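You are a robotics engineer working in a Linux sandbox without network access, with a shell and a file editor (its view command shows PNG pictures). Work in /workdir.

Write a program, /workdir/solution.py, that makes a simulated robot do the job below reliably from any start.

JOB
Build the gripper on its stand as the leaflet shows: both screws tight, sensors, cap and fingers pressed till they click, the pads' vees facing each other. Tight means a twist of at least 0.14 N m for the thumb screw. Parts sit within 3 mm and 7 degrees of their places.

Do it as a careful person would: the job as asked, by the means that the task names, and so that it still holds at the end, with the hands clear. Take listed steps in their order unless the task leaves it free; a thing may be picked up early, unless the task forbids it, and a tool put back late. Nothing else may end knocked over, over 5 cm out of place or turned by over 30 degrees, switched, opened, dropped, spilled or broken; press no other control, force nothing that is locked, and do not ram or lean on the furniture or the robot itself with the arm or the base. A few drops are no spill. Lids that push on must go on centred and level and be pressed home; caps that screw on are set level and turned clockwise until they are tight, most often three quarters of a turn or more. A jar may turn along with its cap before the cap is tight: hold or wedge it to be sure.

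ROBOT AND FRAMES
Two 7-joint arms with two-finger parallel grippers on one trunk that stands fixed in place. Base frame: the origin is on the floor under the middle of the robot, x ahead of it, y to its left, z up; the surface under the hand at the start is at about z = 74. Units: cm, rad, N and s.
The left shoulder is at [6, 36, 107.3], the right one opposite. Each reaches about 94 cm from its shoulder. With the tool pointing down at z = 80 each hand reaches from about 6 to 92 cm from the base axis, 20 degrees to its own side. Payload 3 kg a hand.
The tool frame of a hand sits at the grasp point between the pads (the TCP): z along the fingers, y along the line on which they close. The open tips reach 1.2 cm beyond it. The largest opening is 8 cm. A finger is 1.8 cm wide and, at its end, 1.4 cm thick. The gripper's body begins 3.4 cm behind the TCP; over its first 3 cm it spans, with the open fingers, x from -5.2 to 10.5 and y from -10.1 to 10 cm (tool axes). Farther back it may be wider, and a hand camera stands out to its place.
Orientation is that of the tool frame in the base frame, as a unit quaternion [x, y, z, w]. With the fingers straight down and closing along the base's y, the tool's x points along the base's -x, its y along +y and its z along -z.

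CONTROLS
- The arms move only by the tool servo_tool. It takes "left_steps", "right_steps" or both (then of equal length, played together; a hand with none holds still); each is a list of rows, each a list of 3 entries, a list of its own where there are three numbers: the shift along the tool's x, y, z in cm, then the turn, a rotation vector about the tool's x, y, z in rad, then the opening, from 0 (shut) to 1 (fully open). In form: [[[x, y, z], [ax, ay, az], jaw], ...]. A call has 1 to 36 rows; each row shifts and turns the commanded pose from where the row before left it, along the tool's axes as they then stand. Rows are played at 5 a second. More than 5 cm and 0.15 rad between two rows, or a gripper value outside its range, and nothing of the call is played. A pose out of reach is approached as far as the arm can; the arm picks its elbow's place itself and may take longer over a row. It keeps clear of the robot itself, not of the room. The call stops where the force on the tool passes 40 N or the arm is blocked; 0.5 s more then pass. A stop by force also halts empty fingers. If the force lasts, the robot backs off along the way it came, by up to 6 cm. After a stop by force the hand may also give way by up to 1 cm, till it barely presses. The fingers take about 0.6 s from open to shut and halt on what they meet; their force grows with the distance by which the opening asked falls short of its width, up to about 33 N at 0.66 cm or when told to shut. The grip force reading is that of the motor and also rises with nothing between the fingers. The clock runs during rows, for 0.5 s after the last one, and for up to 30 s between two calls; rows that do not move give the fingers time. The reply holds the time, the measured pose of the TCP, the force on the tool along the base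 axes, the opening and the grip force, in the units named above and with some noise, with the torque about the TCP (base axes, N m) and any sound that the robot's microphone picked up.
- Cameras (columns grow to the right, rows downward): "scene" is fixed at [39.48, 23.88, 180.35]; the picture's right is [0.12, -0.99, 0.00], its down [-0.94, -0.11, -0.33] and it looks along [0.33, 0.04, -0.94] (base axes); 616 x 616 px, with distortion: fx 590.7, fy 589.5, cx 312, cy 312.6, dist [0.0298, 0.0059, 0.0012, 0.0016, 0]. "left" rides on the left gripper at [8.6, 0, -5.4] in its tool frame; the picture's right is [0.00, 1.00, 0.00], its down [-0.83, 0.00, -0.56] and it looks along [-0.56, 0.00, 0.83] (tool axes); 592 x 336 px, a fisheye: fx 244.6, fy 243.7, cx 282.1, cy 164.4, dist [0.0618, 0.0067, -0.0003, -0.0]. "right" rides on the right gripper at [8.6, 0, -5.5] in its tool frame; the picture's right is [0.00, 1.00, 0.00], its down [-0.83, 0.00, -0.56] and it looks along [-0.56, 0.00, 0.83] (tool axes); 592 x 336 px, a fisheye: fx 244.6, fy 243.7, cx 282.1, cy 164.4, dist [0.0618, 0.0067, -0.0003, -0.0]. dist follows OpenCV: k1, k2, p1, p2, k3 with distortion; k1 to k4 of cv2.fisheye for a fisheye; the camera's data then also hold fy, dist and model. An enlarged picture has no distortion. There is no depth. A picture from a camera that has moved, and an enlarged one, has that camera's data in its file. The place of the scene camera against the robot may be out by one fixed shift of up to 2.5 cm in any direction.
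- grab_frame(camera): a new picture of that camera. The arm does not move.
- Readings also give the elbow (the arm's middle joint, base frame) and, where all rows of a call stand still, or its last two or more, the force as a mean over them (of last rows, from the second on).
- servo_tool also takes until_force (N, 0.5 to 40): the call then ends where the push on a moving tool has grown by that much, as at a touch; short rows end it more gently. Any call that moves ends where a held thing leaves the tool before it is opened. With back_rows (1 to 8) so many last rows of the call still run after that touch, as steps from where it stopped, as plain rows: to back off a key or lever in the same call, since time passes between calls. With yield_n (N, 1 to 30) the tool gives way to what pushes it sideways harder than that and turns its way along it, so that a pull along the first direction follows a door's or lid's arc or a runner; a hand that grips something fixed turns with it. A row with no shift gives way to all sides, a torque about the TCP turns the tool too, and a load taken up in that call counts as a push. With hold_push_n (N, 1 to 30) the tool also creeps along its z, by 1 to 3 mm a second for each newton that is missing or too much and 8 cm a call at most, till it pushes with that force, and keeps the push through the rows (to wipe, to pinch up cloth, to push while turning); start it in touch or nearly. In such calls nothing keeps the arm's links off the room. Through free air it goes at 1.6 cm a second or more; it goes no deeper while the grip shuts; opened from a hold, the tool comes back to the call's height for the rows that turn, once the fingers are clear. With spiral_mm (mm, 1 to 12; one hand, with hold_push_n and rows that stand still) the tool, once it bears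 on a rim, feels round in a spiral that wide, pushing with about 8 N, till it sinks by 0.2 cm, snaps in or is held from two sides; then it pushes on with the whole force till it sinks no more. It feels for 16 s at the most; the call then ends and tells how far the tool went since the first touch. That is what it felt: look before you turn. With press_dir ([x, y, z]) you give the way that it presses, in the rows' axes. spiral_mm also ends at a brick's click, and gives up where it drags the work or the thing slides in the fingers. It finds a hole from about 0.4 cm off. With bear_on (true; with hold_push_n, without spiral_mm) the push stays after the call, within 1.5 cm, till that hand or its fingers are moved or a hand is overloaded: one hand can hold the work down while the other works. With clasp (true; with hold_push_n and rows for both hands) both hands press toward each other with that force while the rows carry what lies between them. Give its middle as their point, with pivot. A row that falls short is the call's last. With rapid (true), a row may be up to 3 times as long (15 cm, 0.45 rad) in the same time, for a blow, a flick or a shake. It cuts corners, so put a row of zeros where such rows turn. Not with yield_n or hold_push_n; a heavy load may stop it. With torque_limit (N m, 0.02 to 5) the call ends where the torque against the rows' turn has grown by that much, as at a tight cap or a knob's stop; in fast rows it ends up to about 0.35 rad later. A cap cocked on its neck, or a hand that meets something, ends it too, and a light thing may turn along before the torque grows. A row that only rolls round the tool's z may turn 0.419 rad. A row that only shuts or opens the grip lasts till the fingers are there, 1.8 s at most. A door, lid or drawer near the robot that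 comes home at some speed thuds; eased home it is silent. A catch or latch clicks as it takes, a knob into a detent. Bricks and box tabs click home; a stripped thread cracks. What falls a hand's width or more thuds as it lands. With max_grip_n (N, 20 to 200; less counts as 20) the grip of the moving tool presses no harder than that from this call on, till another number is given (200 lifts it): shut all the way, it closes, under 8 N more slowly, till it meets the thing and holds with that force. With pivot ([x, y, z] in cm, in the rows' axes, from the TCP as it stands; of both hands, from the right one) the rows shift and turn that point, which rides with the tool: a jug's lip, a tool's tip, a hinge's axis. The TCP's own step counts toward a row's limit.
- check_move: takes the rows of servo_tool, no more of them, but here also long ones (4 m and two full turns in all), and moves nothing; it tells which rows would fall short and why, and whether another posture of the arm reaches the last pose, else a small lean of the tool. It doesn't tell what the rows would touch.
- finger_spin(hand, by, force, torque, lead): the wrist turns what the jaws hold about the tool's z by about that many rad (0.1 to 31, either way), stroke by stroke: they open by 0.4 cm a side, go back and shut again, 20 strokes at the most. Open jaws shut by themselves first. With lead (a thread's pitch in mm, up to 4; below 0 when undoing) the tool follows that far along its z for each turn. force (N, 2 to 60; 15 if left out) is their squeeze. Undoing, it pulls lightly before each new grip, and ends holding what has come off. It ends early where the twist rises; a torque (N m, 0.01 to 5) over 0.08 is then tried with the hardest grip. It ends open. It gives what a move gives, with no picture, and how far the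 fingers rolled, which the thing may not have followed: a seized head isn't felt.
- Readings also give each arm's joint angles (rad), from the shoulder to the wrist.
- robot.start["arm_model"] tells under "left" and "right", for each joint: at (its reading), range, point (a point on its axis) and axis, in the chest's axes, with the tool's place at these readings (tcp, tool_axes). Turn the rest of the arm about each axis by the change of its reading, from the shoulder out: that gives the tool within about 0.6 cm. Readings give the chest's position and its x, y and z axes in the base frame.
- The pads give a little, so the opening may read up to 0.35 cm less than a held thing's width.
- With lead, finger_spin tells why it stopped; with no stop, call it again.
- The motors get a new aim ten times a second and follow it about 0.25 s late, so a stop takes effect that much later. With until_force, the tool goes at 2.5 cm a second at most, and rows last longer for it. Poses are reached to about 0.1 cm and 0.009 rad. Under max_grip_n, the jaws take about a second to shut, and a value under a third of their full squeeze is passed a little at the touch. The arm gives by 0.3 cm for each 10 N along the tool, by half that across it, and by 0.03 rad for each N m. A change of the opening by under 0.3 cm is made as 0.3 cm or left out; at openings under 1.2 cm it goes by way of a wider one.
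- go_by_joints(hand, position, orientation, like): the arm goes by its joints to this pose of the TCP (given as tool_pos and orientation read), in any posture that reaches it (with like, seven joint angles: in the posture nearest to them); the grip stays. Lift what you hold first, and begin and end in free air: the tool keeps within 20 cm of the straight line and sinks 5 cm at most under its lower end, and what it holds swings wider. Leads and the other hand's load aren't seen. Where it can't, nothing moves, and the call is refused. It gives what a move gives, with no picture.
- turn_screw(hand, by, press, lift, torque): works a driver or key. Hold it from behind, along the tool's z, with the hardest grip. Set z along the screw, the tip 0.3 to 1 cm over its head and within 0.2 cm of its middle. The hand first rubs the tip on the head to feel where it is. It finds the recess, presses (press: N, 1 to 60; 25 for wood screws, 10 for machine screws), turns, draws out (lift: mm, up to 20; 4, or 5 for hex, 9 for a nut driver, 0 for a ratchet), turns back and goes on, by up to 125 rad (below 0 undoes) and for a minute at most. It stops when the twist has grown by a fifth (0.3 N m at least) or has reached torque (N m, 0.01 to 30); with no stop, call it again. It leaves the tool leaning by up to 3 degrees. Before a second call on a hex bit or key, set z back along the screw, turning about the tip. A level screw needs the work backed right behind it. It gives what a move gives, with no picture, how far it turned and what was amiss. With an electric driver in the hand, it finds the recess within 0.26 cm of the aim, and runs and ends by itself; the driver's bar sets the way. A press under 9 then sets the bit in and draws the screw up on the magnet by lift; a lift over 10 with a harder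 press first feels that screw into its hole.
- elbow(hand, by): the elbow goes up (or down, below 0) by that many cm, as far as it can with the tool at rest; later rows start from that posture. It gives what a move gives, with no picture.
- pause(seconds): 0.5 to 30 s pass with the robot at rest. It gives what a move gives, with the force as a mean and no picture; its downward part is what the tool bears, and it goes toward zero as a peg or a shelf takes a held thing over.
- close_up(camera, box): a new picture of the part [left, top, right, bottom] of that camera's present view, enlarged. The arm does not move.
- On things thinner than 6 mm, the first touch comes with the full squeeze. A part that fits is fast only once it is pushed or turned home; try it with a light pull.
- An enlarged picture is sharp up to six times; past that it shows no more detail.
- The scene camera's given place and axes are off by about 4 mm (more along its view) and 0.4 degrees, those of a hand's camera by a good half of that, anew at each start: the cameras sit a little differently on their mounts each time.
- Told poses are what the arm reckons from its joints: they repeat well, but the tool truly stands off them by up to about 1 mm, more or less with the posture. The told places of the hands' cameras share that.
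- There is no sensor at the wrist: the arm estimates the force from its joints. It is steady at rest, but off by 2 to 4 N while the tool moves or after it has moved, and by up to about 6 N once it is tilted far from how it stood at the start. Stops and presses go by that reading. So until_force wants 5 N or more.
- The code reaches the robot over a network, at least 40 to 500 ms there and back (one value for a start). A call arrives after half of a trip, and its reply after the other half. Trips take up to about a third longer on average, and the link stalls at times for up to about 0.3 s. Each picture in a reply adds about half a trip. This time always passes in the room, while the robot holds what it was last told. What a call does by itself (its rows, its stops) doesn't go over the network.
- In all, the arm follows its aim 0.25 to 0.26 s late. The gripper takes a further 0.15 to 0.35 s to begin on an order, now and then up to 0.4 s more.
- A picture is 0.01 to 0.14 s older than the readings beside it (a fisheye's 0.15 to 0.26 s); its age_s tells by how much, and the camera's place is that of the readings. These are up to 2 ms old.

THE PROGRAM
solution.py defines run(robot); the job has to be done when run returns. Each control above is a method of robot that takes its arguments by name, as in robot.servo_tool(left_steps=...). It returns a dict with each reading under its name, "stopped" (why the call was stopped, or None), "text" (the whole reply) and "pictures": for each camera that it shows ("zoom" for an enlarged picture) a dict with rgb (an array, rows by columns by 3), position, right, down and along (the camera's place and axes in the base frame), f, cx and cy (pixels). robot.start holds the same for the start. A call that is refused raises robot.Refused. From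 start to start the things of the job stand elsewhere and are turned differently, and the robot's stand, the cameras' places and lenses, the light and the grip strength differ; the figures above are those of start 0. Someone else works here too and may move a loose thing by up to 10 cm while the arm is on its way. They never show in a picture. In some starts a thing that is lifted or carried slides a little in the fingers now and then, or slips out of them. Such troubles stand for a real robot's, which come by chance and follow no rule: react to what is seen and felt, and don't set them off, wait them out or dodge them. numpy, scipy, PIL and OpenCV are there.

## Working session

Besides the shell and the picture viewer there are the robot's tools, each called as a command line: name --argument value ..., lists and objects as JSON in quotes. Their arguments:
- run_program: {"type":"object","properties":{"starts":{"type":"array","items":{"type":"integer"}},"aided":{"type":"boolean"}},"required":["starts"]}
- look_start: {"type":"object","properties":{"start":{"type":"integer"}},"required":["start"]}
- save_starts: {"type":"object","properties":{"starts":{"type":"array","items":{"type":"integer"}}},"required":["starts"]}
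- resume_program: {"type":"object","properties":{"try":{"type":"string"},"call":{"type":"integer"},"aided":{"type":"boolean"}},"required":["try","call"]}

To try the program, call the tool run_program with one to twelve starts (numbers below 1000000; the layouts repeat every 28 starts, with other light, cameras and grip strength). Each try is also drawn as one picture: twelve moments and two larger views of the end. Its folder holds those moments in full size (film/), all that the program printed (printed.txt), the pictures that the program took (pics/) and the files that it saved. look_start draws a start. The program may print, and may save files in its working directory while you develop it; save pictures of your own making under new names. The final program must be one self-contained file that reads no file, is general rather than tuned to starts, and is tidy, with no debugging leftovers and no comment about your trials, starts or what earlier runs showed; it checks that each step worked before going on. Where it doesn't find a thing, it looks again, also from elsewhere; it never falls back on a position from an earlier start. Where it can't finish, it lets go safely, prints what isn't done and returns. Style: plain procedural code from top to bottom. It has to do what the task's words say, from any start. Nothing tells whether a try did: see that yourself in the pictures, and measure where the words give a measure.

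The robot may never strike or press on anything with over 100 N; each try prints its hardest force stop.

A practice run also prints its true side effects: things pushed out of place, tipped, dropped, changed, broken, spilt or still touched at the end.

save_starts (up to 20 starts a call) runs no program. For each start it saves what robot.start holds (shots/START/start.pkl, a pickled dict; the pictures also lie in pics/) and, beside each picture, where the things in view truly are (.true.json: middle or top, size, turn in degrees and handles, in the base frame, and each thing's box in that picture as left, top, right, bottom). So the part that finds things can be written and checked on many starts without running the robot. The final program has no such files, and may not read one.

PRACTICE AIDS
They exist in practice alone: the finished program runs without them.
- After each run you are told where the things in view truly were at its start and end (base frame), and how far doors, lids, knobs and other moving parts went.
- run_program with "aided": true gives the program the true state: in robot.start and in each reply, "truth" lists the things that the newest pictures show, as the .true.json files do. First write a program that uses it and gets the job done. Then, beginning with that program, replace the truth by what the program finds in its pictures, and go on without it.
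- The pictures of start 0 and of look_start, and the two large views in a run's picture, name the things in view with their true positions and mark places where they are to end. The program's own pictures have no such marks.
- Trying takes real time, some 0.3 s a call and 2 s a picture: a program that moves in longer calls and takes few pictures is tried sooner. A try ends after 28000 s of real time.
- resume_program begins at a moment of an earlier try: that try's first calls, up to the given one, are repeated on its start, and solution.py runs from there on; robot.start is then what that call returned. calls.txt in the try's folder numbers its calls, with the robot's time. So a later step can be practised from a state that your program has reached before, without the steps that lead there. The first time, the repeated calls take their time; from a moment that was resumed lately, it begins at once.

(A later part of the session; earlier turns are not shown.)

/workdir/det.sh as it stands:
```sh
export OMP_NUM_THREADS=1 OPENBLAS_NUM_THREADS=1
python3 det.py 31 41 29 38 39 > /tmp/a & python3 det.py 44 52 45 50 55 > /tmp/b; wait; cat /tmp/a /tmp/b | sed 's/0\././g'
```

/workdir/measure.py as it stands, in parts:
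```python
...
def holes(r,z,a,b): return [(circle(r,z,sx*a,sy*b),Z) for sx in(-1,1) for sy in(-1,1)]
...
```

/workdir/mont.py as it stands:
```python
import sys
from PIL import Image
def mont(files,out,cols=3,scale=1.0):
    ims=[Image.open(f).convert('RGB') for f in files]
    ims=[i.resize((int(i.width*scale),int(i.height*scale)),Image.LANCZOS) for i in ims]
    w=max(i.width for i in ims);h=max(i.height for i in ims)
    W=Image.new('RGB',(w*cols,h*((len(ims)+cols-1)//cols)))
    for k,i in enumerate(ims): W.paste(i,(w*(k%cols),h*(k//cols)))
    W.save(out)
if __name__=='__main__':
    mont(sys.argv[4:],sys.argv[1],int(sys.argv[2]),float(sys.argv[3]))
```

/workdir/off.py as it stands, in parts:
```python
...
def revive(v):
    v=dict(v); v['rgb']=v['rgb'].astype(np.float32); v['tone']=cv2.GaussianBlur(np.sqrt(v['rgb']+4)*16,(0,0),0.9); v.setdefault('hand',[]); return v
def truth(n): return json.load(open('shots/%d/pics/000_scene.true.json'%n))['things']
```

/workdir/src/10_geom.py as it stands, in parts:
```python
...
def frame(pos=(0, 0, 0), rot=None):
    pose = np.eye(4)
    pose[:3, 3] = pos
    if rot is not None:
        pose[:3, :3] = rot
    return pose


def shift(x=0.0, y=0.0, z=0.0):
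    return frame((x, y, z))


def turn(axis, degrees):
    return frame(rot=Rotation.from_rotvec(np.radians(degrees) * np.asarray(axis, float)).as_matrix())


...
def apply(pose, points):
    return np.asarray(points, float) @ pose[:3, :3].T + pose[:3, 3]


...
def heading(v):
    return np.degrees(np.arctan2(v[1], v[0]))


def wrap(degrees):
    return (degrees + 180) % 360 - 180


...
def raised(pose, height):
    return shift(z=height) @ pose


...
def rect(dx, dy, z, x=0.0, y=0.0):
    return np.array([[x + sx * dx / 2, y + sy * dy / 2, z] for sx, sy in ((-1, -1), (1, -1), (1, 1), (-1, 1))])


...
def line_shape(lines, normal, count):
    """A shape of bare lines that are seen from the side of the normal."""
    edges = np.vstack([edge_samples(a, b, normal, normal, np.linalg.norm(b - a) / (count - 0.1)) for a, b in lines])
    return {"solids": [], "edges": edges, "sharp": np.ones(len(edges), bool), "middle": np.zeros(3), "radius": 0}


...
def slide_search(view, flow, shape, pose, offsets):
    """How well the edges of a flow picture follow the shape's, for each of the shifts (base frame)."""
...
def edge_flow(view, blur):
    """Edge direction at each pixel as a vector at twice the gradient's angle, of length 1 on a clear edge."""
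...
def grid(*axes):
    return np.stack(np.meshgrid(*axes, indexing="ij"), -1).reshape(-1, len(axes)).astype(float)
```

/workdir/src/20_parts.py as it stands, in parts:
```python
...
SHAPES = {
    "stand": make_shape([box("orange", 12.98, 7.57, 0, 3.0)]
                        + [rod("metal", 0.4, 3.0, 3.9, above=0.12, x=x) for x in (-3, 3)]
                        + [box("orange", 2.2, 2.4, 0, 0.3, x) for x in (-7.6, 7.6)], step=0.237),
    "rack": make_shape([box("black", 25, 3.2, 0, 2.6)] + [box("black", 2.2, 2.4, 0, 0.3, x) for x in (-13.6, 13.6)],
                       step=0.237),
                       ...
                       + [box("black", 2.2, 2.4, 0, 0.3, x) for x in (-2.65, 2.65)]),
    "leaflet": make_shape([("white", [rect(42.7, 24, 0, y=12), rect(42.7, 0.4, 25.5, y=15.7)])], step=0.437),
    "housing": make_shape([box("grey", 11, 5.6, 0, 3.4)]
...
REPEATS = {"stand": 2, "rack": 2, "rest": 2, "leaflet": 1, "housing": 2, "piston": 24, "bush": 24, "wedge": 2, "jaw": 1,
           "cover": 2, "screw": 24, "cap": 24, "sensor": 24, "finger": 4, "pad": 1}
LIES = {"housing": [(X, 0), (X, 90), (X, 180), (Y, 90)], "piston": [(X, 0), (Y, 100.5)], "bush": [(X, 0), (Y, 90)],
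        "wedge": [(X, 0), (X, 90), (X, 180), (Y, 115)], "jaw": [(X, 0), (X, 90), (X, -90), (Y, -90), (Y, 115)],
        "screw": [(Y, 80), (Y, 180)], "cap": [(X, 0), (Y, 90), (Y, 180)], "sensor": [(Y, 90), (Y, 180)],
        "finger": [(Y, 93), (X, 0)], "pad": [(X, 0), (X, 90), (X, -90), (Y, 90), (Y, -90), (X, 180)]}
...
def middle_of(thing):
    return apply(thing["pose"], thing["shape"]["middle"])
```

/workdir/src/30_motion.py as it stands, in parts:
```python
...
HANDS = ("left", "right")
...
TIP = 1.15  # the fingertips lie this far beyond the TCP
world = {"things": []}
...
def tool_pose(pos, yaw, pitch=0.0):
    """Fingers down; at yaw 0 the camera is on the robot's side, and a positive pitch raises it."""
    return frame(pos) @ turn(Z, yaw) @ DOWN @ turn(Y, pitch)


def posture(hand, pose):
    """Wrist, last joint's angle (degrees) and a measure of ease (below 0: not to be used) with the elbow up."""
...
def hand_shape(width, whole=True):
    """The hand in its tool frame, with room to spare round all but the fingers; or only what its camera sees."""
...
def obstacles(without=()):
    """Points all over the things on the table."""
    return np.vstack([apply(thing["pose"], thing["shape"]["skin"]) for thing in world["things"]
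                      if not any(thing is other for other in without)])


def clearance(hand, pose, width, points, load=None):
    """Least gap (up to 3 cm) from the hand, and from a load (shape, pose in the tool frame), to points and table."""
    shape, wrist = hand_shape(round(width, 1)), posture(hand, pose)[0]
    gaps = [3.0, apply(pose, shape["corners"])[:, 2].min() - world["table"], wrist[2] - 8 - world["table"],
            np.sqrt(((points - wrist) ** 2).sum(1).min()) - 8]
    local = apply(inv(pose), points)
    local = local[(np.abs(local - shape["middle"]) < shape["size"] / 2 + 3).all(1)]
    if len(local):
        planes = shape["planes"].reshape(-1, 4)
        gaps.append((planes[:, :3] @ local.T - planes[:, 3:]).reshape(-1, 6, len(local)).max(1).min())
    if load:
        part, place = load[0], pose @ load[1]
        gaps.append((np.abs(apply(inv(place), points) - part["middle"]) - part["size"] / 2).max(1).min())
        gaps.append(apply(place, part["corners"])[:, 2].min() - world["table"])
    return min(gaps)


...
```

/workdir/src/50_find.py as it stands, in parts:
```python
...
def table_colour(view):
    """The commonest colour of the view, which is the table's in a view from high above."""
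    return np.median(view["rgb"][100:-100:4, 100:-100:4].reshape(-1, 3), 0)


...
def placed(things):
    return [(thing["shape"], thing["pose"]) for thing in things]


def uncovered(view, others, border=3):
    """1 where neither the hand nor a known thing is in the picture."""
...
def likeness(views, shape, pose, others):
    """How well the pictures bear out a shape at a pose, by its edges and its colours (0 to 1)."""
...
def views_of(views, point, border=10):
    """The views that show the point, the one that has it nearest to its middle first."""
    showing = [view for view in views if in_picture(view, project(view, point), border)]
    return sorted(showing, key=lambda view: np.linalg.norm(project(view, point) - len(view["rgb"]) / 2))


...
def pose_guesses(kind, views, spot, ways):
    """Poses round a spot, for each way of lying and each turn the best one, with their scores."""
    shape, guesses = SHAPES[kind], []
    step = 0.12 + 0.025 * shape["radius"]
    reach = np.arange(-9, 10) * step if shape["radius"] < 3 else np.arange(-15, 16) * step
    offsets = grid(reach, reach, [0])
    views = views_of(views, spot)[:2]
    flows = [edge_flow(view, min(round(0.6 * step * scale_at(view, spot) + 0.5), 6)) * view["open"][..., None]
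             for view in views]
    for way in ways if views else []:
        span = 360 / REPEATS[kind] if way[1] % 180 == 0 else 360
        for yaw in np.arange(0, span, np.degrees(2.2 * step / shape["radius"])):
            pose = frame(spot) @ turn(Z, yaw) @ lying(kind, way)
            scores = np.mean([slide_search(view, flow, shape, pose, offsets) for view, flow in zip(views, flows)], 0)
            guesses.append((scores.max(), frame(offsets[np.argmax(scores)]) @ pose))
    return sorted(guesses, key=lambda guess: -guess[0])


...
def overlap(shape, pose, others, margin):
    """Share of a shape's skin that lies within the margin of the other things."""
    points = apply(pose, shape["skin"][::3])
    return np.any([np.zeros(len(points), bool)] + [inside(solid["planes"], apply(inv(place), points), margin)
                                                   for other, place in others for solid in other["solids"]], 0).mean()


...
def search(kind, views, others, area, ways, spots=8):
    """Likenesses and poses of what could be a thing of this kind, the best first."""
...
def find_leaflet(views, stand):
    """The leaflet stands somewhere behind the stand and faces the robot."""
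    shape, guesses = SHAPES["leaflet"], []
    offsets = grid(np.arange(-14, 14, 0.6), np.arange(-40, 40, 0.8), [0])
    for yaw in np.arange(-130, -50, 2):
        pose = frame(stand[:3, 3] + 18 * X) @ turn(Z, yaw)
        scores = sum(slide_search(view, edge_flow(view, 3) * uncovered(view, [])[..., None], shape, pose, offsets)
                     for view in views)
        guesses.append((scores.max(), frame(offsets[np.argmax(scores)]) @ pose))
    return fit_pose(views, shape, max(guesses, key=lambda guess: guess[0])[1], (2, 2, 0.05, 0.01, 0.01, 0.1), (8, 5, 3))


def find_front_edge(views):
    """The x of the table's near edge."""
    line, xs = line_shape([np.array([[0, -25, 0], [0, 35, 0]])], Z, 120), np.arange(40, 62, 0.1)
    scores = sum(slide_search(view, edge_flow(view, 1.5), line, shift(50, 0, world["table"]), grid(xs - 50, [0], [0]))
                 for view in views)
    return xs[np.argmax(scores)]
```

View /workdir/pics/m0.png

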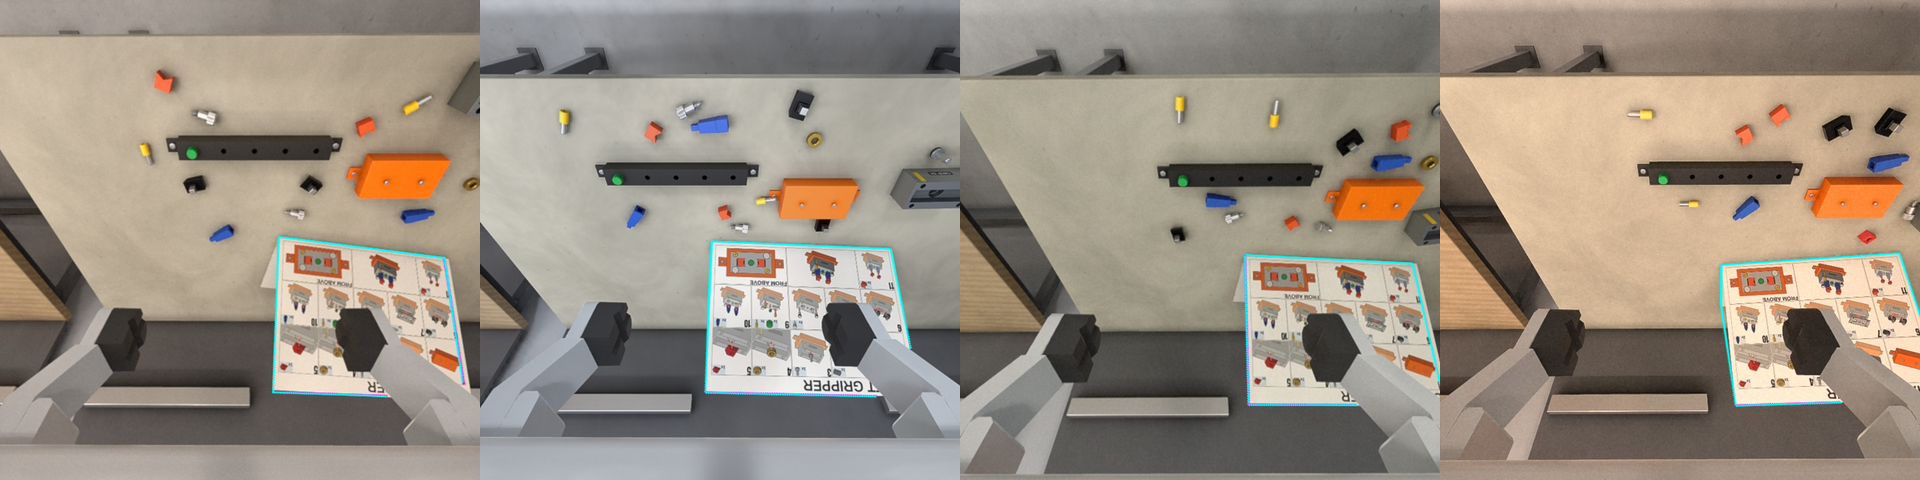

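```bash
cd /workdir && python3 - <<'E'
s=open('src/20_parts.py').read()
s=s.replace('rect(42.7, 24, 0, y=12), rect(42.7, 0.4, 25.5, y=15.7)','rect(42.5, 24, 0, y=12), rect(42.5, 0.4, 26.3, y=15.4)')
open('src/20_parts.py','w').write(s)
s=open('src/50_find.py').read()
s=s.replace('''    shape, guesses = SHAPES["leaflet"], []
''','''    face = SHAPES["leaflet"]["corners"][[0, 1, 5, 4]]
    shape, guesses = line_shape(zip(face, np.roll(face, -1, 0)), Z - Y, 40), []
    flows = [edge_flow(view, 2) * uncovered(view, [])[..., None] for view in views]
''')
a=s.index('        scores = sum(slide_search(view, edge_flow(view, 3)'); b=s.index('        guesses.append((scores.max(), frame(offsets[np.argmax(scores)]) @ pose))\n    return fit_pose')
s=s[:a]+'        scores = sum(slide_search(view, flow, shape, pose, offsets) for view, flow in zip(views, flows))\n'+s[b:]
s=s.replace("np.arange(-14, 14, 0.6), np.arange(-40, 40, 0.8)","np.arange(-12, 12, 0.5), np.arange(-30, 30, 0.7)").replace("np.arange(-130, -50, 2)","np.arange(-126, -54, 1.5)")
s+='''

COUNTS = {"finger": 2, "wedge": 1, "pad": 2, "sensor": 2, "bush": 1, "housing": 1, "cover": 1, "rest": 1, "jaw": 2,
          "screw": 2, "piston": 1}
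SURE = {"stand": 0.5, "rack": 0.35, "housing": 0.55, "cover": 0.55, "screw": 0.36, "piston": 0.5}


def add_thing(kind, pose, loose=True):
    thing = {"kind": kind, "shape": SHAPES[kind], "pose": pose, "loose": loose}
    world["things"].append(thing)
    return thing


def things_of(kind):
    return [thing for thing in world["things"] if thing["kind"] == kind]


def discover(kind, views, area, count, ways=1):
    """Add up to count things of a kind that are not known yet; gives those that it found."""
    found, shape = [], SHAPES[kind]
    for score, pose in search(kind, views, placed(world["things"]), area, LIES.get(kind, [(X, 0)])[:ways]):
        if len(found) < count and score > SURE.get(kind, 0.45) and overlap(shape, pose, placed(found), 0) < 0.1:
            found.append(add_thing(kind, pose, kind in HOLDS))
    return found


def find_cap(views, rack):
    """The cap stands in one of the rack's holes."""
    shape, others = SHAPES["cap"], placed([rack])
    poses = [rack["pose"] @ shift(x, 0, 2.2) for x in (-10, -5, 0, 5, 10)]
    finds = [(likeness(views_of(views, pose[:3, 3])[:2], shape, pose, others), pose)
             for pose in poses if views_of(views, pose[:3, 3])]
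    score, pose = max(finds, key=lambda find: find[0], default=(0, None))
    if score > 0.3:
        add_thing("cap", pose)


def find_missing(views, wide_views):
    """Look in the pictures for whatever is not known yet."""
    for kind in ("stand", "rack"):
        if not things_of(kind):
            discover(kind, views, world["area"], 1)
        if things_of("stand") and not things_of("leaflet"):
            add_thing("leaflet", find_leaflet(wide_views, things_of("stand")[0]["pose"]), False)
    if things_of("rack") and not things_of("cap"):
        find_cap(views, things_of("rack")[0])
    for kind, count in COUNTS.items():
        if len(things_of(kind)) < count:
            discover(kind, views, world["area"], count - len(things_of(kind)))
'''
open('src/50_find.py','w').write(s)
E
cat > src/60_plan.py <<'E'


# ------------------------------------------------------------------ planning a grasp

# Where a part is held: height on its axis, turn of the closing line, width there, how far the tips pass that point.
HOLDS = {"housing": [(3.9, 0, 5.6, 0.9)], "piston": [(3.1, 0, 1.0, 0.5)], "bush": [(0.7, 0, 2.36, 0.35)],
         "wedge": [(1.0, 0, 2.4, 0.35)], "jaw": [(2.8, 0, 1.0, 0.6), (2.8, 90, 1.0, 0.6)],
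         "cover": [(0.3, 0, 5.6, 0.2)], "screw": [(3.35, 0, 1.82, 0.6)], "cap": [(1.1, 0, 1.6, 0.45)],
         "sensor": [(3.1, 0, 1.28, 0.55)], "finger": [(3.8, 0, 1.67, 0.7)],
         "pad": [(1.0, 0, 2.2, 0.7), (1.0, 90, 2.04, 0.7)]}
# How far above its seat a part first meets anything, and how far above it the hand lets go.
ENTRY = {"housing": 0.9, "piston": 3.8, "bush": 2.4, "wedge": 1.4, "jaw": 1.4, "cover": 1.9, "screw": 1.2, "cap": 0.4,
         "sensor": 2.0, "finger": 1.25, "pad": 1.3}
LET_GO = {"bush": 0.8, "wedge": 0.9, "screw": 0.6, "sensor": 0.4, "finger": 0.2}
PITCHES = (0, -7, 7, -14, 14, -20, 22, 33, 44)


def spins(kind):
    return [turn(Z, 360 * k / REPEATS[kind]) for k in range(REPEATS[kind])]


def tool_for(hold, pose):
    """Pose of the tool that has this hold on a part at that pose."""
    return pose @ hold["grasp"]


def fit_depth(hold, pose, floor):
    """Set the hold as deep as wanted, or as the surface under the part allows; tells whether that is deep enough."""
    pinch = pose @ hold["pinch"]
    span = hold["width"] / 2 + 0.4
    lowest = apply(pinch, grid([-0.8, 0.8], [-span - 1.4, span + 1.4], [0]))[:, 2].min()
    hold["depth"] = min(hold["wanted"], (lowest - floor - 0.08) / -pinch[2, 2])
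    hold["grasp"] = hold["pinch"] @ shift(z=hold["depth"] - TIP)
    return hold["depth"] > (0.1 if hold["wanted"] > 0.5 else -0.15)


def possible_holds(kind, pose, rolls=(0,)):
    """Holds from above on a part at this pose: (pose spun to suit the hold, hold)."""
    floor = apply(pose, SHAPES[kind]["corners"])[:, 2].min() + 0.4 * (kind == "cap" and pose[2, 3] > world["table"] + 2)
    for spun in [pose @ spin for spin in spins(kind)]:
        for height, heading_, width, wanted in HOLDS[kind]:
            for yaw in (heading_, heading_ + 180)[:1 + REPEATS[kind] % 2]:
                axes = (spun @ tool_pose((0, 0, 0), yaw))[:3, :3]
                if abs(axes[2, 1]) > (0.13 if REPEATS[kind] > 4 else 0.26):
                    continue
                plumb = np.degrees(np.arctan2(-axes[2, 0], -axes[2, 2]))
                for pitch, roll in grid(PITCHES, rolls):
                    angle = round(wrap(pitch + plumb * (abs(plumb) > 15)))
                    hold = {"pinch": tool_pose((0, 0, height), yaw, angle) @ turn(X, roll), "width": width,
                            "wanted": wanted, "angle": angle, "floor": floor, "name": (height, yaw, angle)}
                    if fit_depth(hold, spun, floor):
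                        hold["cost"] = abs(pitch) / 30 + abs(roll) / 5 + 2 * (wanted - hold["depth"])
                        yield spun, hold


def trouble(hand, poses, width, points):
    """How awkward it is to pass through the poses (inf: not possible)."""
    ease = min(posture(hand, pose)[2] for pose in poses)
    if ease < 0:
        return np.inf
    gap = min(clearance(hand, pose, width, points, floor=world["table"] - 1) for pose in poses)
    low = apply(poses[0], hand_shape(round(width, 1))["corners"][48:])[:, 2].min() < world["table"]
    return np.inf if gap < 0.05 or low else 0.5 * max(1 - ease, 0) + 1.5 * max(0.7 - gap, 0)


def near(points, pose, radius=34):
    return points[np.linalg.norm(points - pose[:3, 3], axis=1) < radius]


def approach(hand, pose, hold, points):
    """Cost of taking or leaving a part at this pose, and the opening to do it with."""
    tool = tool_for(hold, pose)
    poses = [tool, tool @ shift(z=-1.5), tool @ shift(z=-4.5), raised(tool, 3)]
    for room, extra in ((1.5, 0), (0.7, 0.6)):
        cost = trouble(hand, poses, hold["width"] + room, points)
        if cost < np.inf:
            break
    return cost + extra, hold["width"] + room


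def best_placing(hand, kind, hold, seat, points):
    """Cost of putting a held part in its seat, and the seat spun to suit."""
    options = [(np.inf, None)]
    for spun in [seat @ spin for spin in spins(kind)] if -25 < hold["angle"] < 85 else []:
        tool = tool_for(hold, raised(spun, LET_GO.get(kind, 0)))
        poses = [tool, raised(tool, 1), raised(tool, ENTRY[kind] + 2)]
        options.append((abs(hold["angle"]) / 15 + trouble(hand, poses, hold["width"] + 0.8, points), spun))
    return min(options, key=lambda option: option[0])


def plan_mounting(kind, pose, seat, points, placings):
    """The best way for one hand to take a part and put it in its seat, or None; placings keeps what is worked out."""
    best, at_part, at_seat = None, near(points, pose), near(points, seat)
    for spun, hold in sorted(possible_holds(kind, pose), key=lambda pair: pair[1]["cost"]):
        for hand in HANDS:
            cost = hold["cost"] + 0.2 * (hand != world.get("busy"))
            if posture(hand, tool_for(hold, spun))[2] < 0:
                continue
            key = (hand, hold["name"], round(hold["depth"], 1))
            if key not in placings:
                placings[key] = best_placing(hand, kind, hold, seat, at_seat)
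            cost += placings[key][0]
            if cost < (best["cost"] - 0.05 if best else np.inf):
                more, opening = approach(hand, spun, hold, at_part)
                if cost + more < (best["cost"] if best else np.inf):
                    best = {"cost": cost + more, "hand": hand, "hold": hold, "pose": spun, "opening": opening,
                            "goal": placings[key][1]}
    return best


def possible_picks(kind, pose, points):
    """All ways to take a part from where it lies, the best first; the hand leans sideways only if it must."""
    points = near(points, pose)
    for rolls in ((0,), (-6, 6), (-12, 12), (-18, 18)):
        picks = []
        for spun, hold in possible_holds(kind, pose, rolls):
            for hand in HANDS:
                cost, opening = approach(hand, spun, hold, points)
                if cost < np.inf:
                    picks.append({"cost": cost + hold["cost"], "hand": hand, "hold": hold, "pose": spun, "opening": opening})
        if picks:
            break
    return sorted(picks, key=lambda pick: pick["cost"])
E
python3 - <<'E'
s=open('/workdir/src/30_motion.py').read()
s=s.replace('''def clearance(hand, pose, width, points, load=None):''','''def clearance(hand, pose, width, points, load=None, floor=None):''').replace('''[:, 2].min() - world["table"], wrist[2]''','''[:, 2].min() - (floor or world["table"]), wrist[2]''')
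open('/workdir/src/30_motion.py','w').write(s)
E
cat > det.py <<'E'
from off import *
def load(f):
    D=pickle.load(open(f,'rb'))
    for k in D:
        D[k]=[revive(v) for v in D[k]]
        for v in D[k]:
            v['hand']=[(hand_shape(8.0,False),v['tool'])] if 'tool' in v else []; v['table']=table_colour(v)
    return D
if __name__=='__main__':
  for n in map(int,sys.argv[1:]):
    D=load('runs/014_start%d/D.pkl'%n); V=D['survey']; T=truth(n%28); t0=time.time()
    fe=find_front_edge(V); world['things']=[]; world['area']=((fe+1,-55),(94,66))
    find_missing(V,D['wide']); things=world['things']; P=things_of('leaflet')[0]['pose']
    line='leaf %s %.0f n=%d'%(P[:2,3].round(),heading(P[:3,0]),len(things))
    for t in T:
        e=min([np.linalg.norm(middle_of(q)-t['centre']) for q in things if q['kind'] in t['name']],default=99)
        if e>.45: line+=' %s ERR %.1f'%(t['name'],e)
    print(n,'%.0fs'%(time.time()-t0),line)
    pickle.dump([(t['kind'],t['pose']) for t in things],open('runs/014_start%d/things.pkl'%n,'wb'))
E
bash det.sh
cat > pl.py <<'E'
from off import *
def seats(S):
    H=S@shift(z=3)
    if H[1,0]>0: H=H@turn(Z,180)
    L=[('housing',H),('piston',H@shift(z=1)),('bush',H@shift(z=2.4)),('wedge',H@shift(z=3.4))]
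    J=[H@turn(Z,a)@shift(-2.85,0,3.4) for a in(0,180)]
    L+=[('jaw',j) for j in J]+[('cover',H@shift(z=4.8))]+[('screw',H@shift(s*4.2,s*2.05,4.1)) for s in(-1,1)]+[('cap',H@shift(z=4.9))]
    return L+[('sensor',H@shift(s*4.2,-s*2.05,3.28)) for s in(-1,1)]+[('finger',j@shift(z=2.05)) for j in J]+[('pad',j@shift(z=6.65)) for j in J]
if __name__=='__main__':
  for n in map(int,sys.argv[1:]):
    world['things']=[]; t0=time.time()
    for k,P in pickle.load(open('runs/014_start%d/things.pkl'%n,'rb')): add_thing(k,P,k in HOLDS)
    S=things_of('stand')[0]['pose']; line='%d %s'%(n,S[:2,3].round())
    for kind,seat in seats(S):
        C=[t for t in things_of(kind) if t['loose']]
        if not C: continue
        R=[(plan_mounting(kind,t['pose'],seat,obstacles([t]),{}),t) for t in C]
        p,t=min(R,key=lambda r:r[0]['cost'] if r[0] else 99)
        if p: line+=' %s:%s%d/%.1f'%(kind[:3],p['hand'][0],p['hold']['angle'],p['cost'])
        else:
            k=possible_picks(kind,t['pose'],obstacles([t])); line+=' %s:MOVE(%s)'%(kind[:3].upper(),'%s%.1f'%(k[0]['hand'][0],k[0]['cost']) if k else 'NONE')
        t['pose']=seat; t['loose']=False
    print(line,'%.0fs'%(time.time()-t0))
E
sed 's/det.py/pl.py/g' det.sh > pl.sh; bash pl.sh
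```

```text
31 20s leaf [92. 12.] -99 n=19
41 23s leaf [ 88. -16.] -88 n=19
29 16s leaf [96. 13.] -85 n=19 thumb screw ERR 11.8
38 18s leaf [94.  2.] -80 n=20
39 18s leaf [85.  3.] -79 n=20
44 19s leaf [91.  1.] -93 n=20
52 19s leaf [92. 27.] -92 n=17 base jaw ERR 99.0 base jaw ERR 99.0
45 17s leaf [96. 14.] -95 n=20
50 18s leaf [89.  5.] -80 n=20
55 18s leaf [87.  4.] -88 n=20
31 [72. 1.] hou:l0/.5 pis:l0/.9 bus:l0/1.0 wed:l0/1.1 jaw:l0/.6 jaw:r0/.3 cov:l0/.6 SCR:MOVE(l3.2) SCR:MOVE(r1.6) cap:r0/2.0 SEN:MOVE(r.1) SEN:MOVE(NONE) fin:l73/6.1 FIN:MOVE(r1.4) pad:l0/1.6 pad:r-7/1.1 4s
41 [72. -5.] hou:l0/.2 pis:r7/2.1 bus:l0/1.1 wed:l0/1.0 jaw:r0/.2 jaw:r0/.2 cov:l0/.6 scr:r60/5.2 SCR:MOVE(r.5) cap:r0/1.6 sen:l83/6.7 sen:r83/6.4 FIN:MOVE(r.4) FIN:MOVE(l.6) pad:r0/.2 pad:l0/.7 3s
29 [77. 15.] hou:l0/.2 pis:l0/.9 bus:l0/1.4 WED:MOVE(l2.1) jaw:l0/.2 jaw:l0/.7 COV:MOVE(NONE) scr:l80/5.6 cap:l33/6.1 sen:l70/6.4 SEN:MOVE(r.0) FIN:MOVE(l3.5) FIN:MOVE(r.7) pad:l0/.2 pad:l0/.3 3s
38 [77.  5.] hou:l0/.2 pis:l0/1.0 bus:l0/1.5 WED:MOVE(l3.6) jaw:l0/.9 jaw:r0/.6 cov:l-14/2.6 scr:l60/4.9 scr:r80/5.9 cap:r-7/2.7 sen:l76/6.5 SEN:MOVE(r.0) fin:l73/6.4 FIN:MOVE(r.2) pad:l0/.2 pad:l0/.3 3s
39 [72.  5.] hou:l0/.2 pis:l0/1.0 bus:l0/1.4 wed:l0/1.3 jaw:r0/.4 jaw:r0/.2 cov:l0/.7 scr:r66/5.1 scr:l73/5.9 cap:r0/1.6 SEN:MOVE(l.0) sen:r76/6.7 fin:l79/7.9 FIN:MOVE(r3.2) pad:r0/.4 pad:r0/.7 3s
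44 [77. -.] hou:l0/.9 pis:l0/1.2 bus:l0/1.2 wed:l0/1.7 jaw:l0/.2 JAW:MOVE(NONE) cov:l0/1.0 SCR:MOVE(r3.9) SCR:MOVE(r3.8) cap:r0/1.8 SEN:MOVE(r.4) sen:r80/6.9 fin:r79/6.6 FIN:MOVE(r.0) pad:r-7/1.1 pad:r0/.2 4s
52 [72. 25.] hou:l0/.2 pis:l0/1.1 bus:l0/1.4 WED:MOVE(NONE) cov:l0/.6 SCR:MOVE(l1.2) SCR:MOVE(l.2) cap:l0/1.6 sen:l83/6.8 sen:r83/6.4 fin:l73/6.1 FIN:MOVE(l.0) pad:l0/.3 PAD:MOVE(r.9) 4s
45 [77. 15.] hou:l0/.2 pis:l0/1.1 bus:l-7/2.8 wed:l0/1.1 jaw:l0/.2 JAW:MOVE(r.4) cov:l0/.9 scr:r66/6.2 SCR:MOVE(NONE) cap:l22/5.0 sen:l76/6.4 sen:l83/6.4 FIN:MOVE(NONE) FIN:MOVE(r.4) pad:l0/.4 PAD:MOVE(l4.3) 4s
50 [72. -5.] hou:l0/.2 pis:r0/1.0 bus:l0/1.0 wed:l0/1.2 jaw:r0/.2 jaw:l0/.3 cov:l0/1.1 scr:l60/5.3 scr:r80/5.5 cap:r0/1.6 SEN:MOVE(NONE) SEN:MOVE(NONE) FIN:MOVE(r.0) FIN:MOVE(NONE) pad:r0/.3 pad:r7/1.0 5s
55 [72. -5.] hou:l0/.2 pis:l0/1.0 bus:r0/1.2 wed:l0/1.0 jaw:r0/.3 jaw:r0/.6 cov:l0/1.0 scr:r60/5.3 SCR:MOVE(NONE) cap:r0/1.6 sen:l76/6.6 SEN:MOVE(NONE) fin:l79/6.2 FIN:MOVE(r1.7) pad:r0/.3 pad:r-7/1.2 4s
```

```bash
cd /workdir && ls && wc -l src/*.py && cat build.sh last.sh
```

```text
build.sh
bundle.py
det.py
det.sh
ex.py
ex_common.py
ex_lib.py
fingfit.py
last.sh
measure.py
mont.py
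off.py
pics
pl.py
pl.sh
runs
shots
solution.py
src
start0
v.py
  343 src/10_geom.py
   56 src/20_parts.py
  189 src/30_motion.py
   71 src/40_camera.py
  245 src/50_find.py
  123 src/60_plan.py
 1027 total
#!/bin/bash
cd /workdir
if [ -n "$1" ]; then cat $(ls src/[1-8]*.py) $@ > solution.py; else cat src/*.py > solution.py; fi
python3 -c "import ast;ast.parse(open('solution.py').read())"
#!/bin/bash
d=$(ls -d /workdir/runs/* | tail -1); cut -c1-${1:-260} $d/printed.txt
python3 /workdir/mont.py /workdir/pics/m0.png ${2:-4} ${3:-0.7} $(ls $d/pics/*zoom.png | tail -${4:-16}) 2>/dev/null
```

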